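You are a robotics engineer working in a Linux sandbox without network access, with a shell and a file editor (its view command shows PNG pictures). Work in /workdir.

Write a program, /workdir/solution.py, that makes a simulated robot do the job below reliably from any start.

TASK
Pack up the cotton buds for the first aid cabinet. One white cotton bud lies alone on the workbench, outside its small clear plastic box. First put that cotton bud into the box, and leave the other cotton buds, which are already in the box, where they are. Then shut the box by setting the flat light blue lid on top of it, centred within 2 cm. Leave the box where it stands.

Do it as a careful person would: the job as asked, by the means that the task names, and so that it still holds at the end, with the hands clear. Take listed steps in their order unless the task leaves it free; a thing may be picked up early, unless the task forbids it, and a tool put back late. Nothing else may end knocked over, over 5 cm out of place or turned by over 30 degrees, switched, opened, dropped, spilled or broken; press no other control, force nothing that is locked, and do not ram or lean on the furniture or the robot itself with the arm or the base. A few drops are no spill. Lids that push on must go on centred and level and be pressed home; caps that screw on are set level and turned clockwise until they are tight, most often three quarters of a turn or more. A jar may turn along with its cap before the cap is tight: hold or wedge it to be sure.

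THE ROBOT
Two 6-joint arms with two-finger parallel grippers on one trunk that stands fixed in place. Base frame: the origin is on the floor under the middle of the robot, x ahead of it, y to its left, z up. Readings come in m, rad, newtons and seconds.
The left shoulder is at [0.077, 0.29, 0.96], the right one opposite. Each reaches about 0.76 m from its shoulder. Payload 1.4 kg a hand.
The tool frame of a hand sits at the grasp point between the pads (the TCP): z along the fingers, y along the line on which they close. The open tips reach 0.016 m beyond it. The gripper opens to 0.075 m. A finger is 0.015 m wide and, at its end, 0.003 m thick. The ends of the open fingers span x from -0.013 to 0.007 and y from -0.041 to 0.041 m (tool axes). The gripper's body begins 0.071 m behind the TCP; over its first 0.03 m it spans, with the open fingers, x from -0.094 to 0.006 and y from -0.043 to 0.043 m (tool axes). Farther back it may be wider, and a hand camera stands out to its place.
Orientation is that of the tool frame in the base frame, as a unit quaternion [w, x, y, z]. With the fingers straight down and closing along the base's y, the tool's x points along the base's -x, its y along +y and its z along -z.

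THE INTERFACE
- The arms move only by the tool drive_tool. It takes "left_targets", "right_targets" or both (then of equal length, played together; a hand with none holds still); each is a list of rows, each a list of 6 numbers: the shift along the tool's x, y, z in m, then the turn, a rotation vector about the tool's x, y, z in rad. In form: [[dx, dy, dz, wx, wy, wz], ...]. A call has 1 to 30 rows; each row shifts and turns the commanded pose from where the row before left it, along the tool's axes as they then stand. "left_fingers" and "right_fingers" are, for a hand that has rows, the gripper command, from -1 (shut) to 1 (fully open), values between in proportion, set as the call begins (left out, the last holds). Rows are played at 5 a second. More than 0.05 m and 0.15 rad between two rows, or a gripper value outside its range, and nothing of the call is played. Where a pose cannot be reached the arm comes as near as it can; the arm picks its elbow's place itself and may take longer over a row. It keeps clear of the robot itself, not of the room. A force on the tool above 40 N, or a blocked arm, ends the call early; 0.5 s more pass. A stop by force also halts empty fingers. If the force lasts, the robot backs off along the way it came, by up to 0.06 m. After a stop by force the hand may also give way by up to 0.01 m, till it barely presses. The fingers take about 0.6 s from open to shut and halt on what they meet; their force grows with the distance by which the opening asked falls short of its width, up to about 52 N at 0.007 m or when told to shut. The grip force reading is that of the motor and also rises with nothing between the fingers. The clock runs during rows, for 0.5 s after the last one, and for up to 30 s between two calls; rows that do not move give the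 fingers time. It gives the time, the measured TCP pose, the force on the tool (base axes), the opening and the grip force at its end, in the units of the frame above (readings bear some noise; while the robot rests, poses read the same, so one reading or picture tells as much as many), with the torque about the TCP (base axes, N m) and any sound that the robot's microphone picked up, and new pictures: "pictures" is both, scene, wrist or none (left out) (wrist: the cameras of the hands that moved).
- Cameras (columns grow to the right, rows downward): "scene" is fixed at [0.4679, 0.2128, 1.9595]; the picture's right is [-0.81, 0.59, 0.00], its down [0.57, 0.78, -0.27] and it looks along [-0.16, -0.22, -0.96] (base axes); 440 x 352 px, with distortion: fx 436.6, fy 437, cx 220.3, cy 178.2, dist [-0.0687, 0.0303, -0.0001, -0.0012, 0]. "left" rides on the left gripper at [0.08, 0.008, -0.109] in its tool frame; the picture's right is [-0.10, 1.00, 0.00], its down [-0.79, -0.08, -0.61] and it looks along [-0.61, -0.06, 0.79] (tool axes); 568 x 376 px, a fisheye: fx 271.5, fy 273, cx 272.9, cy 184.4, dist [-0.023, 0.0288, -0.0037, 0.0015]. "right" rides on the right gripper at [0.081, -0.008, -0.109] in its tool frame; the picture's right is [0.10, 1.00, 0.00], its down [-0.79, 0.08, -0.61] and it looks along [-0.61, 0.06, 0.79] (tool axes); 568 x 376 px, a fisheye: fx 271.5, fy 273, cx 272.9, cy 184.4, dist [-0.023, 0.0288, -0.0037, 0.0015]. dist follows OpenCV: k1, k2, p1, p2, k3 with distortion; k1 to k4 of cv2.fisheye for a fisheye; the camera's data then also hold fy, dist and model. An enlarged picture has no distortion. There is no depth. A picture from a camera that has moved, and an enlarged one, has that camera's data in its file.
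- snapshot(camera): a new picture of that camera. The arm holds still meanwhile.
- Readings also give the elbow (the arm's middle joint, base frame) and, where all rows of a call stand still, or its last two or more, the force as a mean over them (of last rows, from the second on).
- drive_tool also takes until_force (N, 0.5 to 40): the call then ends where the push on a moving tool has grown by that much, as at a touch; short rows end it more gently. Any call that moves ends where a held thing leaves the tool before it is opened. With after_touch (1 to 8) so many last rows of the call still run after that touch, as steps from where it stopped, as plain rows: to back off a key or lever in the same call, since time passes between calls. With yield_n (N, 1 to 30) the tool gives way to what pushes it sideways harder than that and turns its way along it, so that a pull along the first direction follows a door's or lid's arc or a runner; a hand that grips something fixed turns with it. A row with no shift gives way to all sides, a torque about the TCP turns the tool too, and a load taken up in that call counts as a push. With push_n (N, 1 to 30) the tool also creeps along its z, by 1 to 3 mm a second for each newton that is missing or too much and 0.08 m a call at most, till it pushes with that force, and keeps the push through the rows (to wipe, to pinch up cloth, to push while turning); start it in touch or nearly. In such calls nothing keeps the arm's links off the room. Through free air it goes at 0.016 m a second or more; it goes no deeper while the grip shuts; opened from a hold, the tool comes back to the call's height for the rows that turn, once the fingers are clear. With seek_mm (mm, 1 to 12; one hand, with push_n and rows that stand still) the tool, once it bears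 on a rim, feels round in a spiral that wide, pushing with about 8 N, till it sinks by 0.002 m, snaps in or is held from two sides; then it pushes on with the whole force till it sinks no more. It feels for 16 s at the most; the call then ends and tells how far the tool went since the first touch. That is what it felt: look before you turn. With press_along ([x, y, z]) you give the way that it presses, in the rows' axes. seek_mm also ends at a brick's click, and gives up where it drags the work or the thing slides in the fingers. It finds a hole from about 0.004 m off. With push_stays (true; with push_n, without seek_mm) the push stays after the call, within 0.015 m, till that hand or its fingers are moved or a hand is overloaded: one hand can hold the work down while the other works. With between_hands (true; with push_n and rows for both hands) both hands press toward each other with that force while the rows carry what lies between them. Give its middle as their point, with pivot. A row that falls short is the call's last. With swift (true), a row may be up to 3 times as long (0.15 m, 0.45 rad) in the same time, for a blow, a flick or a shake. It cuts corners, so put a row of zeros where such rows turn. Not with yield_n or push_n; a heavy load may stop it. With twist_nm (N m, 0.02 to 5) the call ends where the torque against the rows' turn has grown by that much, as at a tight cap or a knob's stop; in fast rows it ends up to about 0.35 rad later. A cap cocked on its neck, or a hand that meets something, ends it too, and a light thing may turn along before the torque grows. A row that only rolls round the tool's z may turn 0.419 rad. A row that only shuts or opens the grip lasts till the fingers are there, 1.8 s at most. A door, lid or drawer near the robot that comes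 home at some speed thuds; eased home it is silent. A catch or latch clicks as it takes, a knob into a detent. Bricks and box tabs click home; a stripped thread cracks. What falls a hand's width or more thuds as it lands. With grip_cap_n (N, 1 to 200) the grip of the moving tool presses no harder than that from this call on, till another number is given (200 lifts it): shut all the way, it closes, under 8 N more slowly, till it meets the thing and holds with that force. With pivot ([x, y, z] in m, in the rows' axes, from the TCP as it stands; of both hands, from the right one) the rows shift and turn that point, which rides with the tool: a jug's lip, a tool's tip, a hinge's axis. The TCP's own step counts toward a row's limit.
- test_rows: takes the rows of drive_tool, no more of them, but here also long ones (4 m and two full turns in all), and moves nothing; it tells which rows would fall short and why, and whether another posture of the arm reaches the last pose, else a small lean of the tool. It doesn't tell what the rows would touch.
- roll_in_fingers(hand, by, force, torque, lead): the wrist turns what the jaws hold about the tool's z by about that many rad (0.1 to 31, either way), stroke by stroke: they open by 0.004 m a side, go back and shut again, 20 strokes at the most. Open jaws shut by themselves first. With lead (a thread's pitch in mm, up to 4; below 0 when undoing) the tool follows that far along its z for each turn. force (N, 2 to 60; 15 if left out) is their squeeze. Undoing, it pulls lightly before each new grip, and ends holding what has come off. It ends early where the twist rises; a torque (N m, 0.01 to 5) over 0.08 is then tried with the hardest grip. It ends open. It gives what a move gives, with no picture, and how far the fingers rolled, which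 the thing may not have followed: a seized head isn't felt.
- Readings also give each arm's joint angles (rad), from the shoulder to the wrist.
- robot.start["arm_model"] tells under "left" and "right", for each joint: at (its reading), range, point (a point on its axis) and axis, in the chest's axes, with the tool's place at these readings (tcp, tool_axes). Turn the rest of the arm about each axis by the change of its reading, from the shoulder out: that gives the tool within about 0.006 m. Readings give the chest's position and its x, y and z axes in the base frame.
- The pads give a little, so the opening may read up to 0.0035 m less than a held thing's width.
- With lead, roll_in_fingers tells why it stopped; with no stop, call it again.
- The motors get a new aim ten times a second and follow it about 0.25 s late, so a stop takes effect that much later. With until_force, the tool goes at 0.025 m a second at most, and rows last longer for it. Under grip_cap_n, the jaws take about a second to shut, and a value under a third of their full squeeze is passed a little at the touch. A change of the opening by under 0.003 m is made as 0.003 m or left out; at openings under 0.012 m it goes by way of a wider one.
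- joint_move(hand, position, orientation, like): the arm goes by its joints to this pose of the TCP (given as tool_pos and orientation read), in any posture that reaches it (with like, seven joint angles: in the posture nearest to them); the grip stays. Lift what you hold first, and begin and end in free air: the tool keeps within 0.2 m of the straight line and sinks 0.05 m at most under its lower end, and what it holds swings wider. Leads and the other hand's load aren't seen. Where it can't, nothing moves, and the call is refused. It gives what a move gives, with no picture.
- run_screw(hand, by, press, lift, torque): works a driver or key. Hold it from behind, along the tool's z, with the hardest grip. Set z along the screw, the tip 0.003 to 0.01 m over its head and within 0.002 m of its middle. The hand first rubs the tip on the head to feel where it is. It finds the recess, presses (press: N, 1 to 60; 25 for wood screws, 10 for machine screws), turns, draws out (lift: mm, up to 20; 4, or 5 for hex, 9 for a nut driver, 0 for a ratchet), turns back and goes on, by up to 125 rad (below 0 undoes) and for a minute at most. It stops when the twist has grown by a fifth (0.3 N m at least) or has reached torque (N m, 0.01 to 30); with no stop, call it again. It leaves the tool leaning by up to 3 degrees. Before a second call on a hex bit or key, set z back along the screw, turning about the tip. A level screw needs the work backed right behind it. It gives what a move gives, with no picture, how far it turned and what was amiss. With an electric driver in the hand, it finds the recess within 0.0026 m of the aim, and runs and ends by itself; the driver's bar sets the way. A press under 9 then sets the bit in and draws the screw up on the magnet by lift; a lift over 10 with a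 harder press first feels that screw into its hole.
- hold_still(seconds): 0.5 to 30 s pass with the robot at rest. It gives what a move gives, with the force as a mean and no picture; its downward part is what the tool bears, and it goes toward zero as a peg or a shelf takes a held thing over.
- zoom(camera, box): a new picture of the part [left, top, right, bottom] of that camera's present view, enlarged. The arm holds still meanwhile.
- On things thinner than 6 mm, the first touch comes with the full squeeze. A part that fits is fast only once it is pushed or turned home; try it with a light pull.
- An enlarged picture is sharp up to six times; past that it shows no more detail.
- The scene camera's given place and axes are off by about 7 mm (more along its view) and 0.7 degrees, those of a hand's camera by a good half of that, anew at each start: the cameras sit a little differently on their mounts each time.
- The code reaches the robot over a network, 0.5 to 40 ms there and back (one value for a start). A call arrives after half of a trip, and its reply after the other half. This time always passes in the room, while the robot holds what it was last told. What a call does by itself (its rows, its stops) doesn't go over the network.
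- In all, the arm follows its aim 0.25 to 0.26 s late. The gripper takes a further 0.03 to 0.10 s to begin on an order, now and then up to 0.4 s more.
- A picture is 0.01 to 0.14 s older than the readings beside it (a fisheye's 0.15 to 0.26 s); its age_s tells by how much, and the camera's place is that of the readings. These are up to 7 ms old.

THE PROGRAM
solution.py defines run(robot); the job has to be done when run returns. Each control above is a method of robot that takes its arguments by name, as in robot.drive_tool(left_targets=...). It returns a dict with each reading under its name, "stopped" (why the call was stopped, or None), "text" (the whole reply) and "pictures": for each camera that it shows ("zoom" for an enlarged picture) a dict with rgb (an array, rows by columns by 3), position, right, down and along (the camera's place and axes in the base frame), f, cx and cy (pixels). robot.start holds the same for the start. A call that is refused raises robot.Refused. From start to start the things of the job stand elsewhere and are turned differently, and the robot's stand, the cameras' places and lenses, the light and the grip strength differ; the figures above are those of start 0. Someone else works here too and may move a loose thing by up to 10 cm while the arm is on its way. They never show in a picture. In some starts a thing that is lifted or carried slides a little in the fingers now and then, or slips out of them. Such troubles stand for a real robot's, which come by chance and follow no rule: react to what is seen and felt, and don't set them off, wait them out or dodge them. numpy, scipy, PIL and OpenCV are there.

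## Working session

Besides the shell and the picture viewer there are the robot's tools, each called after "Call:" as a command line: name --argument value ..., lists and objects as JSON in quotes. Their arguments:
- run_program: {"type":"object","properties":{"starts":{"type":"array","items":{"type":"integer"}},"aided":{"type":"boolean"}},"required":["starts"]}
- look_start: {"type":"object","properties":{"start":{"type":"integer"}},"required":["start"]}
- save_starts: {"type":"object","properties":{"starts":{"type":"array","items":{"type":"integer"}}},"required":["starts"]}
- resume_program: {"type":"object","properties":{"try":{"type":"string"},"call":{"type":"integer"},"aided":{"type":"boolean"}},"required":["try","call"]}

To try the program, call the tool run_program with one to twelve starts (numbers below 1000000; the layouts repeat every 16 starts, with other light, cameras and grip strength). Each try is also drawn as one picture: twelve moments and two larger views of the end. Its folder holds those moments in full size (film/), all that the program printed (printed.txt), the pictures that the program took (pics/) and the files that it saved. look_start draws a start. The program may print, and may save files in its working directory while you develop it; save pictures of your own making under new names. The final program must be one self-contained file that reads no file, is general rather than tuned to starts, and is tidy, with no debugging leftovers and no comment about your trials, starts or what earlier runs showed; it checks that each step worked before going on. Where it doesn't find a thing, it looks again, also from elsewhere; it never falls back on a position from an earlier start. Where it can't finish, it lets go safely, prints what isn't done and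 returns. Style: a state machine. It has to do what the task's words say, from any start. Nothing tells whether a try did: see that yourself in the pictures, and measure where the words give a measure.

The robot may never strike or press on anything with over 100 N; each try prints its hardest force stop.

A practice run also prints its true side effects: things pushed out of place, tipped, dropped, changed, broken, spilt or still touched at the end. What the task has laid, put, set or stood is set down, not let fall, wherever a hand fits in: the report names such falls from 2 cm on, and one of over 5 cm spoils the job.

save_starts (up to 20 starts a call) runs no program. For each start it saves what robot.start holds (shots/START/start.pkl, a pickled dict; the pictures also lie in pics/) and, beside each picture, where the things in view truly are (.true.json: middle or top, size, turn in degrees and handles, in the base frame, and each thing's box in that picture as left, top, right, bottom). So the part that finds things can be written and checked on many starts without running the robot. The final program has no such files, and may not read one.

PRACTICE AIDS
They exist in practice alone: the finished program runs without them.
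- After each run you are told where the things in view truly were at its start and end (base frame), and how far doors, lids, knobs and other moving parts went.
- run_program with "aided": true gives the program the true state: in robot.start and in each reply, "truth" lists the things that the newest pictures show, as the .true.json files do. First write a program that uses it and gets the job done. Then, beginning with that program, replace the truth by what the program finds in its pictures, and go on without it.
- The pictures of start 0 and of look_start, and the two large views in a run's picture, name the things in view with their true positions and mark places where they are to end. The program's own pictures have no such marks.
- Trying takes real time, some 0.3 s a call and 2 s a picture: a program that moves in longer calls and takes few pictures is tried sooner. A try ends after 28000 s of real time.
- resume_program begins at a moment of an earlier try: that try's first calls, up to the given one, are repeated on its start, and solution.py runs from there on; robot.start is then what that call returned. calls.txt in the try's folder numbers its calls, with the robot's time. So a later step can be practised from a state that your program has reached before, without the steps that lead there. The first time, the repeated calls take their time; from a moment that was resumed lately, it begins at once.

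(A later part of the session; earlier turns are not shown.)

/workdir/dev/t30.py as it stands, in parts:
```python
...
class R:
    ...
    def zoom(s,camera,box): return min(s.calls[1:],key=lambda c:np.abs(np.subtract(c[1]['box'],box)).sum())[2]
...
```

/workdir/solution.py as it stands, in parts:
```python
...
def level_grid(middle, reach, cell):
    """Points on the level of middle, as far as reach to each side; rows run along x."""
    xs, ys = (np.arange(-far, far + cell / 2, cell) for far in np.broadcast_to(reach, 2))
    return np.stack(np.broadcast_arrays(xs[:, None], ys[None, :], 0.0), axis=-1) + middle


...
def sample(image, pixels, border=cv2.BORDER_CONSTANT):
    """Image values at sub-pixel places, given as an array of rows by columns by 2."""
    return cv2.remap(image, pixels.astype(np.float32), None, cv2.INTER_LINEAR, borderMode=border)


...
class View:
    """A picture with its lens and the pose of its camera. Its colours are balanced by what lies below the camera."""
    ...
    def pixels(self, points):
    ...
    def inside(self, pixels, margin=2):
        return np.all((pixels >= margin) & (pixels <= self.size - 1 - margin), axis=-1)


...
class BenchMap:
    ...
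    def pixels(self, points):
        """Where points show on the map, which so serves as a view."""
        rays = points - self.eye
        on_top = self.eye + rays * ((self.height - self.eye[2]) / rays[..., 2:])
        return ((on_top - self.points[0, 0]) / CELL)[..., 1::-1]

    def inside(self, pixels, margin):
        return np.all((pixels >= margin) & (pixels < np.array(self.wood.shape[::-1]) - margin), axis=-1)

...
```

Call:
run_program --starts '[50008,50009,50010,50011,50012,50013,50014,50015]'

```text
start 50008: the program ran to its end; ended at 188 s after 224 calls; force stops 0; side effects: none; picture: runs/041_start50008/film.png
truly, at the start (base frame, m): cotton bud middle [0.42, 0.1, 0.782], turned -60.0 degrees; cotton bud box middle [0.43, -0.12, 0.791], turned -90.0 degrees; cotton bud box lid middle [0.535, 0.054, 0.784], turned 0.0 degrees; cotton bud middle [0.409, -0.12, 0.784], turned -90.0 degrees; cotton bud middle [0.415, -0.122, 0.784], turned -90.0 degrees; cotton bud middle [0.421, -0.118, 0.784], turned -90.0 degrees; cotton bud middle [0.433, -0.121, 0.784], turned -90.0 degrees; cotton bud middle [0.439, -0.118, 0.784], turned -90.0 degrees; cotton bud middle [0.445, -0.122, 0.784], turned -90.0 degrees; cotton bud middle [0.451, -0.119, 0.784], turned -90.0 degrees; bandage roll middle [0.54, -0.135, 0.805]; bandage roll middle [0.53, -0.06, 0.805]; spare shelf middle [0.43, 0.63, 0.789], turned -89.0 degrees; lid middle [0.65, -0.08, 0.87], turned -90.0 degrees; wax tin middle [0.52, 0.3, 0.797], turned -90.0 degrees; pill bottle middle [0.65, -0.08, 0.828], turned -90.0 degrees
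truly, at the end (base frame, m): cotton bud middle [0.426, -0.121, 0.784], turned -90.0 degrees; cotton bud box middle [0.428, -0.123, 0.791], turned -90.0 degrees; cotton bud box lid middle [0.429, -0.122, 0.8], turned -90.0 degrees; spare shelf middle [0.43, 0.63, 0.789], turned -89.0 degrees; wax tin middle [0.52, 0.3, 0.797], turned -90.0 degrees; wax applicator middle [0.49, 0.17, 0.807], turned -90.0 degrees; cotton bud middle [0.407, -0.123, 0.784], turned -90.0 degrees; cotton bud middle [0.419, -0.121, 0.784], turned -90.0 degrees; cotton bud middle [0.431, -0.123, 0.784], turned -90.0 degrees; cotton bud middle [0.437, -0.121, 0.784], turned -90.0 degrees; cotton bud middle [0.449, -0.122, 0.784], turned -90.0 degrees; hinge middle [0.652, 0.526, 0.783], turned -80.0 degrees
Done: the cotton bud is in the box and the lid is on.

start 50009: the program ran to its end; ended at 232 s after 289 calls; force stops 0; side effects: none; picture: runs/041_start50009/film.png
truly, at the start (base frame, m): cotton bud middle [0.42, 0.1, 0.782], turned -60.0 degrees; cotton bud box middle [0.43, -0.12, 0.791], turned -90.0 degrees; cotton bud box lid middle [0.505, 0.04, 0.784], turned 0.0 degrees; cotton bud middle [0.409, -0.12, 0.784], turned -90.0 degrees; cotton bud middle [0.415, -0.122, 0.784], turned -90.0 degrees; cotton bud middle [0.421, -0.118, 0.784], turned -90.0 degrees; cotton bud middle [0.433, -0.121, 0.784], turned -90.0 degrees; cotton bud middle [0.439, -0.118, 0.784], turned -90.0 degrees; cotton bud middle [0.445, -0.122, 0.784], turned -90.0 degrees; cotton bud middle [0.451, -0.119, 0.784], turned -90.0 degrees; wax applicator middle [0.49, 0.17, 0.807], turned -90.0 degrees; bandage roll middle [0.54, -0.135, 0.805]; bandage roll middle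 [0.53, -0.06, 0.805]; wax tin middle [0.52, 0.3, 0.797], turned -90.0 degrees; lid middle [0.65, -0.08, 0.87], turned -90.0 degrees; box of gauze pads middle [0.65, 0.11, 0.832], turned -96.0 degrees
truly, at the end (base frame, m): cotton bud middle [0.422, -0.12, 0.784], turned -90.0 degrees; cotton bud box middle [0.425, -0.124, 0.791], turned -90.0 degrees; cotton bud box lid middle [0.426, -0.123, 0.8], turned -90.0 degrees; spare shelf middle [0.43, 0.63, 0.789], turned -89.0 degrees; wax tin middle [0.52, 0.3, 0.797], turned -90.0 degrees; wax applicator middle [0.49, 0.17, 0.807], turned -90.0 degrees; cotton bud middle [0.404, -0.124, 0.784], turned -90.0 degrees; cotton bud middle [0.41, -0.125, 0.784], turned -90.0 degrees; cotton bud middle [0.416, -0.121, 0.784], turned -90.0 degrees; cotton bud middle [0.428, -0.124, 0.784], turned -90.0 degrees
Done: the cotton bud is in the box and the lid is on.

start 50010: the program ran to its end; ended at 299 s after 254 calls; force stops 0; side effects: none; picture: runs/041_start50010/film.png
truly, at the start (base frame, m): cotton bud middle [0.42, 0.1, 0.782], turned -60.0 degrees; cotton bud box middle [0.43, -0.12, 0.791], turned -90.0 degrees; cotton bud box lid middle [0.528, 0.046, 0.784], turned 0.0 degrees; cotton bud middle [0.409, -0.12, 0.784], turned -90.0 degrees; cotton bud middle [0.415, -0.122, 0.784], turned -90.0 degrees; cotton bud middle [0.421, -0.118, 0.784], turned -90.0 degrees; cotton bud middle [0.433, -0.121, 0.784], turned -90.0 degrees; cotton bud middle [0.439, -0.118, 0.784], turned -90.0 degrees; cotton bud middle [0.445, -0.122, 0.784], turned -90.0 degrees; cotton bud middle [0.451, -0.119, 0.784], turned -90.0 degrees; bandage roll middle [0.54, -0.135, 0.805]; bandage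 roll middle [0.53, -0.06, 0.805]; spare shelf middle [0.43, 0.63, 0.789], turned -89.0 degrees; wax tin middle [0.52, 0.3, 0.797], turned -90.0 degrees; lid middle [0.65, -0.08, 0.87], turned -90.0 degrees; pill bottle middle [0.65, -0.08, 0.828], turned -90.0 degrees
truly, at the end (base frame, m): cotton bud middle [0.424, -0.121, 0.784], turned -90.0 degrees; cotton bud box middle [0.426, -0.124, 0.791], turned -91.0 degrees; cotton bud box lid middle [0.427, -0.123, 0.8], turned -91.0 degrees; spare shelf middle [0.43, 0.63, 0.789], turned -89.0 degrees; wax tin middle [0.52, 0.3, 0.797], turned -90.0 degrees; wax applicator middle [0.49, 0.17, 0.807], turned -90.0 degrees; cotton bud middle [0.405, -0.124, 0.784], turned -91.0 degrees; cotton bud middle [0.417, -0.122, 0.784], turned -91.0 degrees; cotton bud middle [0.43, -0.124, 0.784], turned -91.0 degrees; cotton bud middle [0.436, -0.122, 0.784], turned -91.0 degrees; hinge middle [0.652, 0.526, 0.783], turned -80.0 degrees
Trouble: the cotton bud is no longer where it was
Done: the cotton bud is in the box and the lid is on.

start 50011: the program ran to its end; ended at 218 s after 251 calls; force stops 0; side effects: none; picture: runs/041_start50011/film.png
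truly, at the start (base frame, m): cotton bud middle [0.42, 0.1, 0.782], turned -60.0 degrees; cotton bud box middle [0.43, -0.12, 0.791], turned -90.0 degrees; cotton bud box lid middle [0.56, -0.001, 0.784], turned 0.0 degrees; cotton bud middle [0.409, -0.12, 0.784], turned -90.0 degrees; cotton bud middle [0.415, -0.122, 0.784], turned -90.0 degrees; cotton bud middle [0.421, -0.118, 0.784], turned -90.0 degrees; cotton bud middle [0.433, -0.121, 0.784], turned -90.0 degrees; cotton bud middle [0.439, -0.118, 0.784], turned -90.0 degrees; cotton bud middle [0.445, -0.122, 0.784], turned -90.0 degrees; wax applicator middle [0.49, 0.17, 0.807], turned -90.0 degrees; cotton bud middle [0.451, -0.119, 0.784], turned -90.0 degrees; bandage roll middle [0.54, -0.135, 0.805]; bandage roll middle [0.53, -0.06, 0.805]; wax tin middle [0.52, 0.3, 0.797], turned -90.0 degrees; box of gauze pads middle [0.65, 0.11, 0.832], turned -96.0 degrees; lid middle [0.65, -0.08, 0.87], turned -90.0 degrees
truly, at the end (base frame, m): cotton bud middle [0.423, -0.118, 0.784], turned -89.0 degrees; cotton bud box middle [0.427, -0.121, 0.791], turned -90.0 degrees; cotton bud box lid middle [0.428, -0.12, 0.8], turned -90.0 degrees; spare shelf middle [0.43, 0.63, 0.789], turned -89.0 degrees; wax tin middle [0.52, 0.3, 0.797], turned -90.0 degrees; wax applicator middle [0.49, 0.17, 0.807], turned -90.0 degrees; cotton bud middle [0.406, -0.121, 0.784], turned -90.0 degrees
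Done: the cotton bud is in the box and the lid is on.

start 50012: the program ran to its end; ended at 200 s after 214 calls; force stops 0; side effects: none; picture: runs/041_start50012/film.png
truly, at the start (base frame, m): cotton bud middle [0.42, 0.15, 0.782], turned -60.0 degrees; cotton bud box middle [0.43, -0.07, 0.791], turned -90.0 degrees; cotton bud box lid middle [0.541, 0.116, 0.784], turned 0.0 degrees; cotton bud middle [0.409, -0.07, 0.784], turned -90.0 degrees; cotton bud middle [0.415, -0.072, 0.784], turned -90.0 degrees; cotton bud middle [0.421, -0.068, 0.784], turned -90.0 degrees; cotton bud middle [0.433, -0.071, 0.784], turned -90.0 degrees; cotton bud middle [0.439, -0.068, 0.784], turned -90.0 degrees; cotton bud middle [0.445, -0.072, 0.784], turned -90.0 degrees; cotton bud middle [0.451, -0.069, 0.784], turned -90.0 degrees; wax applicator middle [0.49, 0.22, 0.807], turned -90.0 degrees; bandage roll middle [0.53, -0.01, 0.805]; bandage roll middle [0.54, -0.085, 0.805]; wax tin middle [0.52, 0.35, 0.797], turned -90.0 degrees; box of gauze pads middle [0.65, 0.16, 0.832], turned -96.0 degrees; lid middle [0.65, -0.03, 0.87], turned -90.0 degrees
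truly, at the end (base frame, m): cotton bud box middle [0.428, -0.073, 0.791], turned -90.0 degrees; cotton bud box lid middle [0.428, -0.073, 0.8], turned -90.0 degrees; spare shelf middle [0.43, 0.68, 0.789], turned -89.0 degrees; wax tin middle [0.52, 0.35, 0.797], turned -90.0 degrees; wax applicator middle [0.49, 0.22, 0.807], turned -90.0 degrees; brass screw middle [0.651, 0.414, 0.786], turned 176.0 degrees
Done: the cotton bud is in the box and the lid is on.

start 50013: the program ran to its end; ended at 291 s after 242 calls; force stops 0; side effects: none; picture: runs/041_start50013/film.png
truly, at the start (base frame, m): cotton bud middle [0.42, 0.1, 0.782], turned -60.0 degrees; cotton bud box middle [0.43, -0.12, 0.791], turned -90.0 degrees; cotton bud box lid middle [0.523, 0.099, 0.784], turned 0.0 degrees; cotton bud middle [0.409, -0.12, 0.784], turned -90.0 degrees; cotton bud middle [0.415, -0.122, 0.784], turned -90.0 degrees; cotton bud middle [0.421, -0.118, 0.784], turned -90.0 degrees; cotton bud middle [0.433, -0.121, 0.784], turned -90.0 degrees; cotton bud middle [0.439, -0.118, 0.784], turned -90.0 degrees; cotton bud middle [0.445, -0.122, 0.784], turned -90.0 degrees; cotton bud middle [0.451, -0.119, 0.784], turned -90.0 degrees; wax applicator middle [0.49, 0.17, 0.807], turned -90.0 degrees; bandage roll middle [0.54, -0.135, 0.805]; bandage roll middle [0.53, -0.06, 0.805]; wax tin middle [0.52, 0.3, 0.797], turned -90.0 degrees; lid middle [0.65, -0.08, 0.87], turned -90.0 degrees; box of gauze pads middle [0.65, 0.11, 0.832], turned -96.0 degrees
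truly, at the end (base frame, m): cotton bud middle [0.424, -0.122, 0.784], turned -91.0 degrees; cotton bud box middle [0.426, -0.123, 0.791], turned -90.0 degrees; cotton bud box lid middle [0.426, -0.123, 0.8], turned -90.0 degrees; spare shelf middle [0.43, 0.63, 0.789], turned -89.0 degrees; wax tin middle [0.52, 0.3, 0.797], turned -90.0 degrees; wax applicator middle [0.49, 0.17, 0.807], turned -90.0 degrees; cotton bud middle [0.405, -0.123, 0.784], turned -90.0 degrees; cotton bud middle [0.417, -0.121, 0.784], turned -90.0 degrees; cotton bud middle [0.429, -0.124, 0.784], turned -90.0 degrees; cotton bud middle [0.435, -0.121, 0.784], turned -90.0 degrees; cotton bud middle [0.447, -0.122, 0.784], turned -90.0 degrees; hinge middle [0.652, 0.526, 0.783], turned -80.0 degrees
Done: the cotton bud is in the box and the lid is on.

start 50014: the program ran to its end; ended at 213 s after 247 calls; force stops 0; side effects: none; picture: runs/041_start50014/film.png
truly, at the start (base frame, m): cotton bud middle [0.37, 0.1, 0.782], turned -60.0 degrees; cotton bud box middle [0.38, -0.12, 0.791], turned -90.0 degrees; cotton bud box lid middle [0.49, 0.068, 0.784], turned 0.0 degrees; cotton bud middle [0.359, -0.12, 0.784], turned -90.0 degrees; cotton bud middle [0.365, -0.122, 0.784], turned -90.0 degrees; cotton bud middle [0.371, -0.118, 0.784], turned -90.0 degrees; cotton bud middle [0.383, -0.121, 0.784], turned -90.0 degrees; cotton bud middle [0.389, -0.118, 0.784], turned -90.0 degrees; cotton bud middle [0.395, -0.122, 0.784], turned -90.0 degrees; cotton bud middle [0.401, -0.119, 0.784], turned -90.0 degrees; wax applicator middle [0.44, 0.17, 0.807], turned -90.0 degrees; bandage roll middle [0.48, -0.06, 0.805]; bandage roll middle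 [0.49, -0.135, 0.805]; lid middle [0.6, -0.08, 0.87], turned -90.0 degrees; wax tin middle [0.47, 0.3, 0.797], turned -90.0 degrees; box of gauze pads middle [0.6, 0.11, 0.832], turned -96.0 degrees
truly, at the end (base frame, m): cotton bud box middle [0.377, -0.123, 0.791], turned -90.0 degrees; cotton bud box lid middle [0.378, -0.122, 0.8], turned -90.0 degrees; spare shelf middle [0.38, 0.63, 0.789], turned -89.0 degrees; wax tin middle [0.47, 0.3, 0.797], turned -90.0 degrees; hinge middle [0.602, 0.526, 0.783], turned -80.0 degrees; wax applicator middle [0.44, 0.17, 0.807], turned -90.0 degrees; cotton bud middle [0.368, -0.121, 0.784], turned -90.0 degrees; brass screw middle [0.601, 0.364, 0.786], turned 176.0 degrees; cotton bud middle [0.387, -0.121, 0.784], turned -90.0 degrees; cotton bud middle [0.399, -0.122, 0.784], turned -90.0 degrees; hinge middle [0.6, 0.616, 0.783], turned -90.0 degrees; screw tin middle [0.62, 0.39, 0.79], turned -98.0 degrees; bandage roll middle [0.49, -0.135, 0.805]
Trouble: the cotton bud is no longer where it was
Done: the cotton bud is in the box and the lid is on.

start 50015: the program ran to its end; ended at 222 s after 254 calls; force stops 0; side effects: none; picture: runs/041_start50015/film.png
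truly, at the start (base frame, m): cotton bud middle [0.42, 0.1, 0.782], turned -60.0 degrees; cotton bud box middle [0.43, -0.12, 0.791], turned -90.0 degrees; cotton bud box lid middle [0.457, 0.007, 0.784], turned 0.0 degrees; cotton bud middle [0.409, -0.12, 0.784], turned -90.0 degrees; cotton bud middle [0.415, -0.122, 0.784], turned -90.0 degrees; cotton bud middle [0.421, -0.118, 0.784], turned -90.0 degrees; cotton bud middle [0.433, -0.121, 0.784], turned -90.0 degrees; cotton bud middle [0.439, -0.118, 0.784], turned -90.0 degrees; cotton bud middle [0.445, -0.122, 0.784], turned -90.0 degrees; cotton bud middle [0.451, -0.119, 0.784], turned -90.0 degrees; bandage roll middle [0.54, -0.135, 0.805]; spare shelf middle [0.43, 0.63, 0.789], turned -89.0 degrees; bandage roll middle [0.53, -0.06, 0.805]; wax tin middle [0.52, 0.3, 0.797], turned -90.0 degrees; lid middle [0.65, -0.08, 0.87], turned -90.0 degrees; wax applicator middle [0.49, 0.17, 0.807], turned -90.0 degrees
truly, at the end (base frame, m): cotton bud middle [0.425, -0.125, 0.784], turned -91.0 degrees; cotton bud box middle [0.427, -0.123, 0.791], turned -90.0 degrees; cotton bud box lid middle [0.428, -0.123, 0.8], turned -90.0 degrees; spare shelf middle [0.43, 0.63, 0.789], turned -89.0 degrees; wax tin middle [0.52, 0.3, 0.797], turned -90.0 degrees; wax applicator middle [0.49, 0.17, 0.807], turned -90.0 degrees; cotton bud middle [0.406, -0.123, 0.784], turned -90.0 degrees; cotton bud middle [0.412, -0.124, 0.784], turned -90.0 degrees; cotton bud middle [0.418, -0.121, 0.784], turned -90.0 degrees; cotton bud middle [0.43, -0.123, 0.784], turned -90.0 degrees; hinge middle [0.652, 0.526, 0.783], turned -80.0 degrees; cotton bud middle [0.442, -0.125, 0.784], turned -90.0 degrees; cotton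 bud middle [0.436, -0.121, 0.784], turned -90.0 degrees
Done: the cotton bud is in the box and the lid is on.
```

```bash
cd /workdir; head -12 runs/040_start50000/calls.txt | cut -c1-200; for r in 040_start50000 040_start50006; do echo $r; grep -n -i "left the tool" runs/$r/calls.txt | cut -c1-260; done; cat runs/040_start50000/pics/$(ls runs/040_start50000/pics | grep zoom.json | head -1)
python - <<'EOF'
import glob,json,cv2,numpy as np,os
import solution as S
rows=[]
for d in sorted(glob.glob('runs/04[01]_*')):
    n=int(d.split('start')[1]); lay=n%16
    box={1:(0.38,-0.12),7:(0.38,-0.12),14:(0.38,-0.12),3:(0.43,-0.07),4:(0.43,-0.07),5:(0.43,-0.07),12:(0.43,-0.07)}.get(lay,(0.43,-0.12))
    js=sorted(glob.glob(d+'/pics/*.json'))
    scenes=[j for j in js if j.endswith('scene.json')]
    def crop(lo,hi):
        best=None
        for j in js:
            k=int(os.path.basename(j)[:3])
            if not(lo<=k<hi) or not j.endswith('zoom.json'): continue
            c=json.load(open(j)); c=c.get('camera',c)
            if c['position'][2]<1.5: continue
            im=cv2.imread(j[:-5]+'.png'); c['rgb']=im[...,::-1]
            v=S.View(c,np.ones(3,np.float32))
            pts=S.level_grid((*box,0.785),0.075,0.001); px=v.pixels(pts)
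            sc=v.inside(px).mean()*c['f']**0.3
            if best is None or sc>best[0]: best=(sc,S.sample(im,px))
        return best[1]
    ks=[int(os.path.basename(j)[:3]) for j in scenes]+[999]
    a,b=crop(ks[-3],ks[-2]),crop(ks[-2],ks[-1])
    t=np.hstack([a,b]).copy(); cv2.putText(t,str(n),(2,14),0,0.5,(0,0,255),1); rows.append(t)
cv2.imwrite('/tmp/a.png',np.vstack([np.hstack(rows[i:i+4]) for i in range(0,16,4)]))
EOF
```

```text
1 1.4 s drive_tool
2 2.1 s joint_move
3 4.7 s drive_tool
4 5.4 s joint_move
5 5.5 s snapshot
6 5.5 s zoom
7 5.6 s zoom
8 5.6 s zoom
9 5.7 s zoom
10 5.7 s zoom
11 5.8 s zoom
12 5.8 s zoom
040_start50000
040_start50006
{"position": [0.4258, 0.3246, 1.7328], "right": [-0.9384, 0.3456, 0.0], "down": [0.3155, 0.8567, -0.4081], "along": [-0.141, -0.3829, -0.9129], "f": 2451.3, "cx": 633.1, "cy": -111.1, "age_s": 0.07}Traceback (most recent call last):
  File "<stdin>", line 23, in <module>
  File "<stdin>", line 21, in crop
TypeError: 'NoneType' object is not subscriptable
```

```bash
cd /workdir; for d in runs/04[01]_*; do echo $d $(ls $d/pics/*.png | wc -l) $(ls $d/pics | grep scene.png | cut -c1-3 | tr '\n' ' ') last $(ls $d/pics | tail -1); done
```

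```text
runs/040_start50000 135 000 006 130 198 260 329 381 502 last 510_zoom.png
runs/040_start50001 64 000 006 095 246 last 254_zoom.png
runs/040_start50002 64 000 006 117 260 last 269_zoom.png
runs/040_start50003 55 000 006 095 218 last 225_zoom.png
runs/040_start50004 60 000 006 109 255 last 263_zoom.png
runs/040_start50005 61 000 006 116 243 last 251_zoom.png
runs/040_start50006 95 000 006 032 127 182 316 last 325_zoom.png
runs/040_start50007 81 000 006 039 142 257 last 266_zoom.png
runs/041_start50008 60 000 006 106 243 last 251_zoom.png
runs/041_start50009 70 000 006 116 310 last 319_zoom.png
runs/041_start50010 78 000 006 039 150 278 last 286_zoom.png
runs/041_start50011 83 000 006 114 142 269 last 278_zoom.png
runs/041_start50012 58 000 006 105 232 last 240_zoom.png
runs/041_start50013 76 000 006 097 126 262 last 270_zoom.png
runs/041_start50014 80 000 006 038 128 265 last 274_zoom.png
runs/041_start50015 62 000 006 134 273 last 282_zoom.png
```

```bash
cd /workdir; cat > dev/endview.py <<'EOF'
import glob,json,cv2,numpy as np,os,sys
sys.path.insert(0,'/workdir')
import solution as S
rows=[]
for d in sorted(glob.glob(sys.argv[1])):
    n=int(d.split('start')[1]); lay=n%16
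    box={1:(0.38,-0.12),7:(0.38,-0.12),14:(0.38,-0.12),3:(0.43,-0.07),4:(0.43,-0.07),5:(0.43,-0.07),12:(0.43,-0.07)}.get(lay,(0.43,-0.12))
    js=sorted(glob.glob(d+'/pics/*.json'))
    scenes=[j for j in js if j.endswith('scene.json')]
    def crop(lo,hi):
        best=None
        for j in js:
            k=int(os.path.basename(j)[:3])
            if not(lo<=k<hi) or not j.endswith('zoom.json'): continue
            c=json.load(open(j))
            if c['position'][2]<1.15: continue
            im=cv2.imread(j[:-5]+'.png'); c['rgb']=im[...,::-1]
            v=S.View(c,np.ones(3,np.float32))
            pts=S.level_grid((*box,0.785),0.075,0.001); px=v.pixels(pts)
            sc=v.inside(px).mean()*c['f']**0.5
            if best is None or sc>best[0]: best=(sc,S.sample(im,px))
        return best[1]
    ks=[int(os.path.basename(j)[:3]) for j in scenes]+[999]
    a,b=crop(ks[-3],ks[-2]),crop(ks[-2],ks[-1])
    t=cv2.resize(np.hstack([a,b]),None,fx=1.3,fy=1.3,interpolation=cv2.INTER_CUBIC); cv2.putText(t,str(n),(2,14),0,0.5,(0,0,255),1); rows.append(t)
while len(rows)%4: rows.append(0*rows[0])
cv2.imwrite('/tmp/a.png',np.vstack([np.hstack(rows[i:i+4]) for i in range(0,len(rows),4)]))
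EOF
python dev/endview.py 'runs/04[01]_*'
python - <<'EOF'
import cv2,numpy as np
ims=[]
for r,ks in (('040_start50000',(6,130,198,260,329,381,502)),('040_start50006',(6,32,127,182,316))):
    row=[cv2.imread(f'/workdir/runs/{r}/pics/{k:03d}_scene.png') for k in ks]
    for k,im in zip(ks,row):
        im=cv2.resize(im,(400,320)); cv2.putText(im,f'{r[-5:]} {k}',(2,16),0,0.6,(0,0,255),2); ims.append(im)
cv2.imwrite('/tmp/b.png',np.vstack([np.hstack(ims[i:i+4]) for i in range(0,12,4)]))
EOF
```

```text
(no output)
```

View /tmp/a.png

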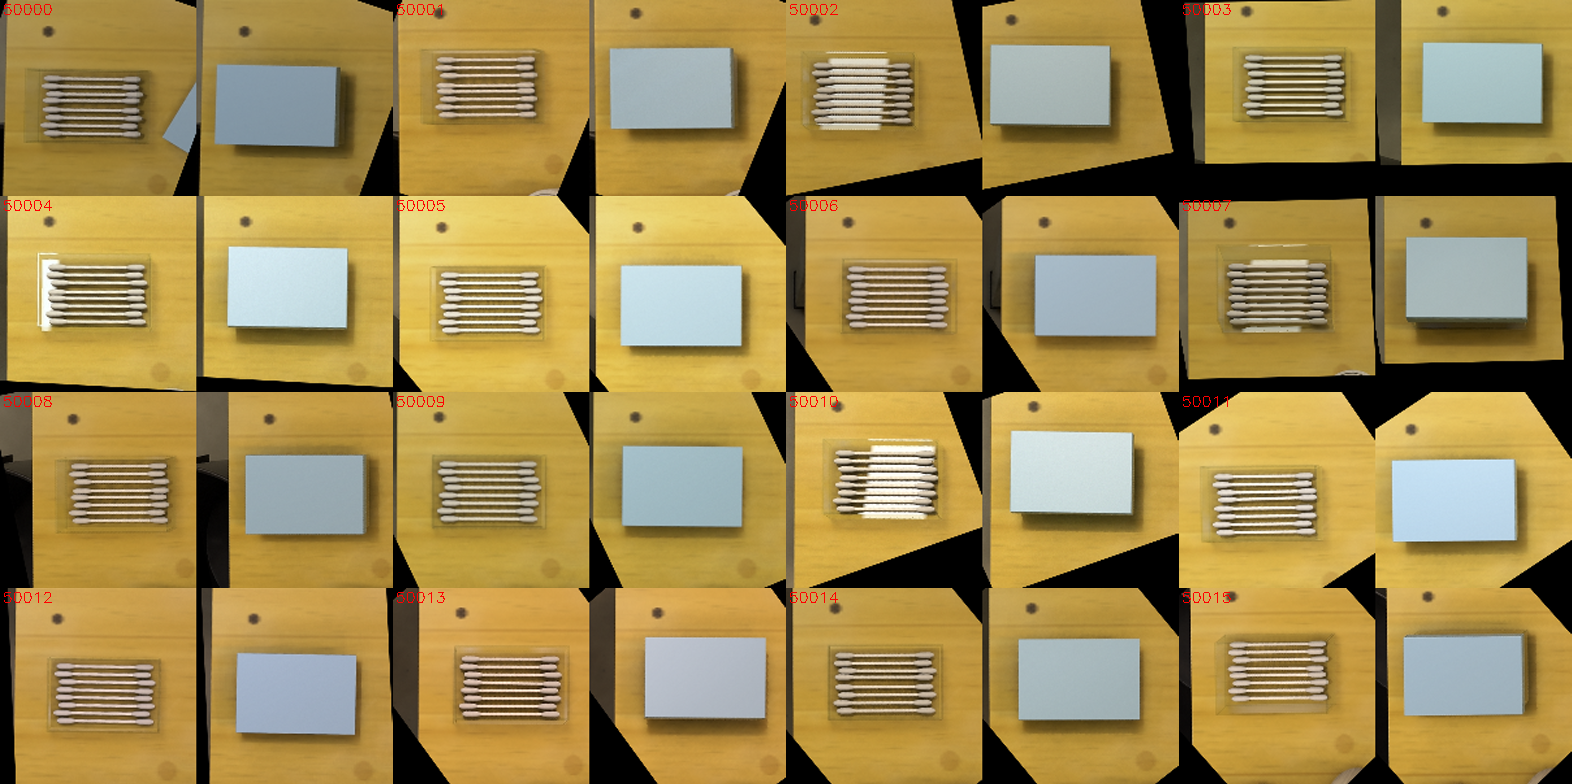

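View /tmp/b.png

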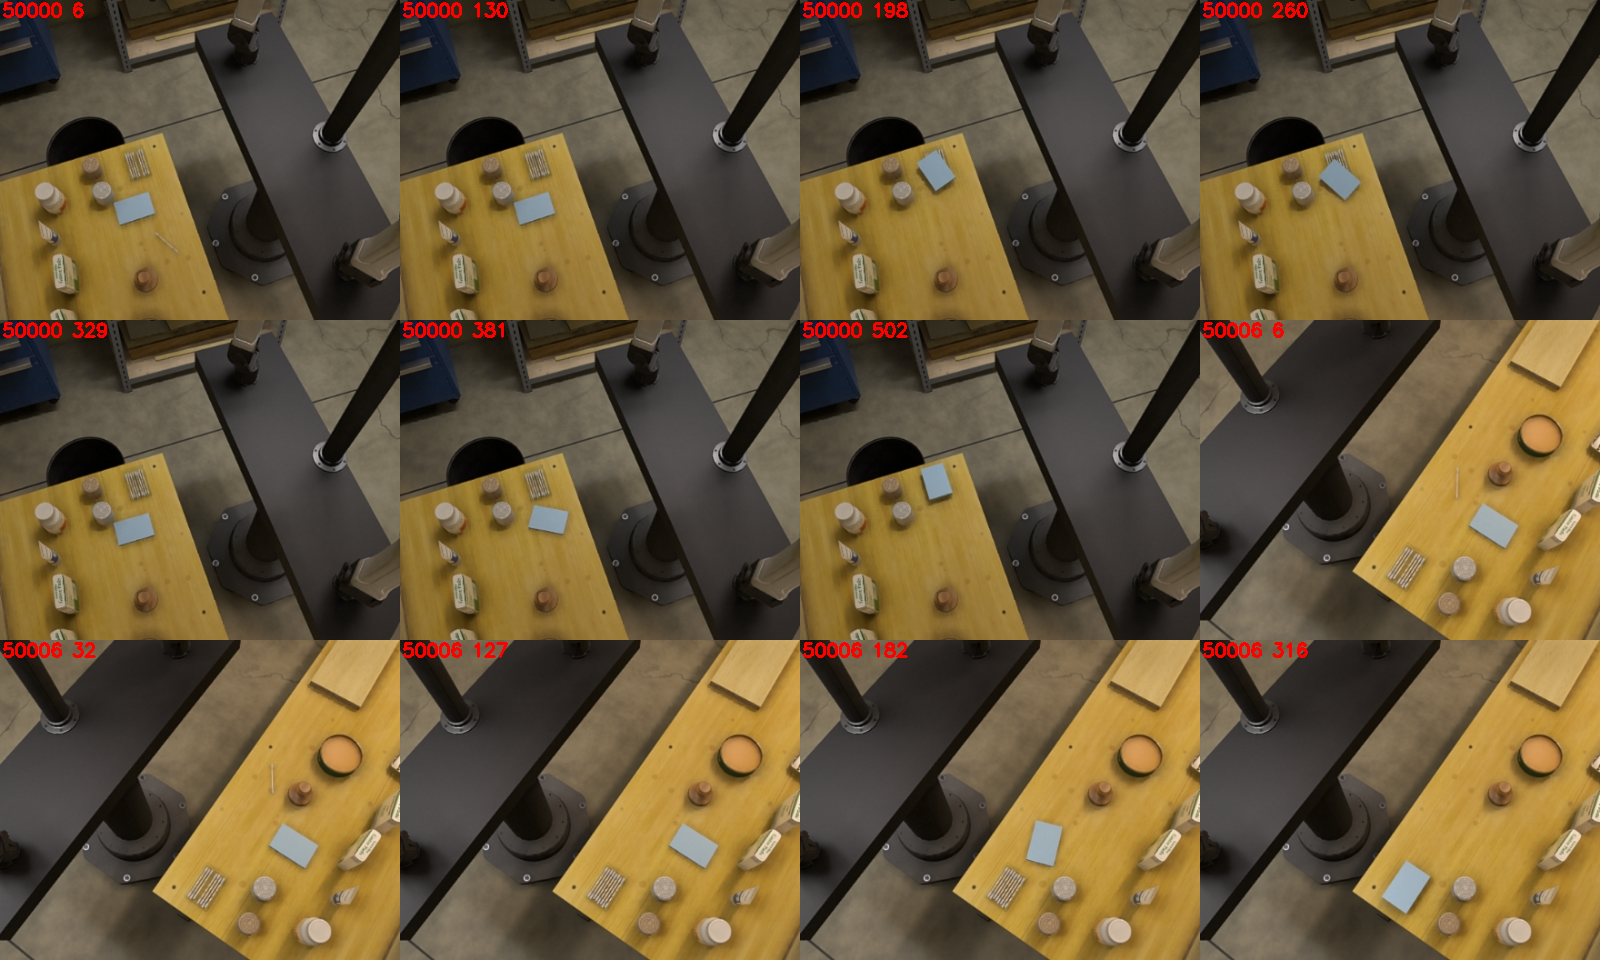

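```bash
cd /workdir; python - <<'EOF'
import cv2,numpy as np,glob,json,os
ims=[]
for r,lo,hi in (('040_start50001',95,115),('041_start50012',105,125),('041_start50014',128,148)):
    js=[j for j in sorted(glob.glob(f'runs/{r}/pics/*zoom.json')) if lo<int(os.path.basename(j)[:3])<hi and json.load(open(j))['position'][2]>1.15]
    im=cv2.imread(js[-1][:-5]+'.png'); im=cv2.resize(im,(int(im.shape[1]*420/im.shape[0]),420)); cv2.putText(im,r[-5:],(2,18),0,0.7,(0,0,255),2); ims.append(im)
cv2.imwrite('/tmp/a.png',np.hstack(ims))
EOF
md5sum solution.py runs/041_start50015/solution.py runs/040_start50000/solution.py
```

```text
b30c61de37d00bd00fb31b975b41dca5  solution.py
b30c61de37d00bd00fb31b975b41dca5  runs/041_start50015/solution.py
b30c61de37d00bd00fb31b975b41dca5  runs/040_start50000/solution.py
```

View /tmp/a.png

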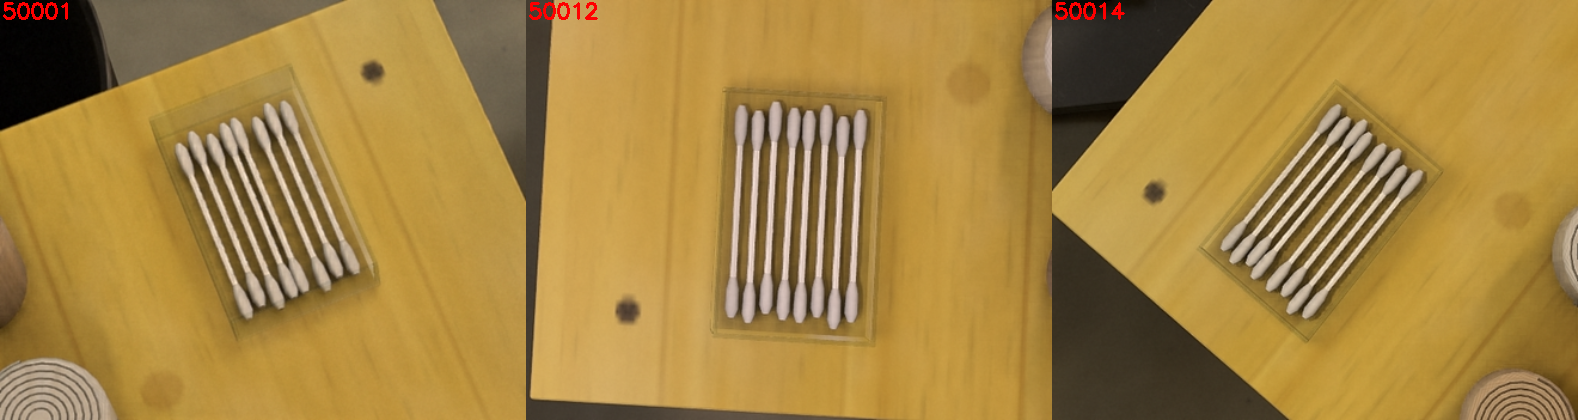

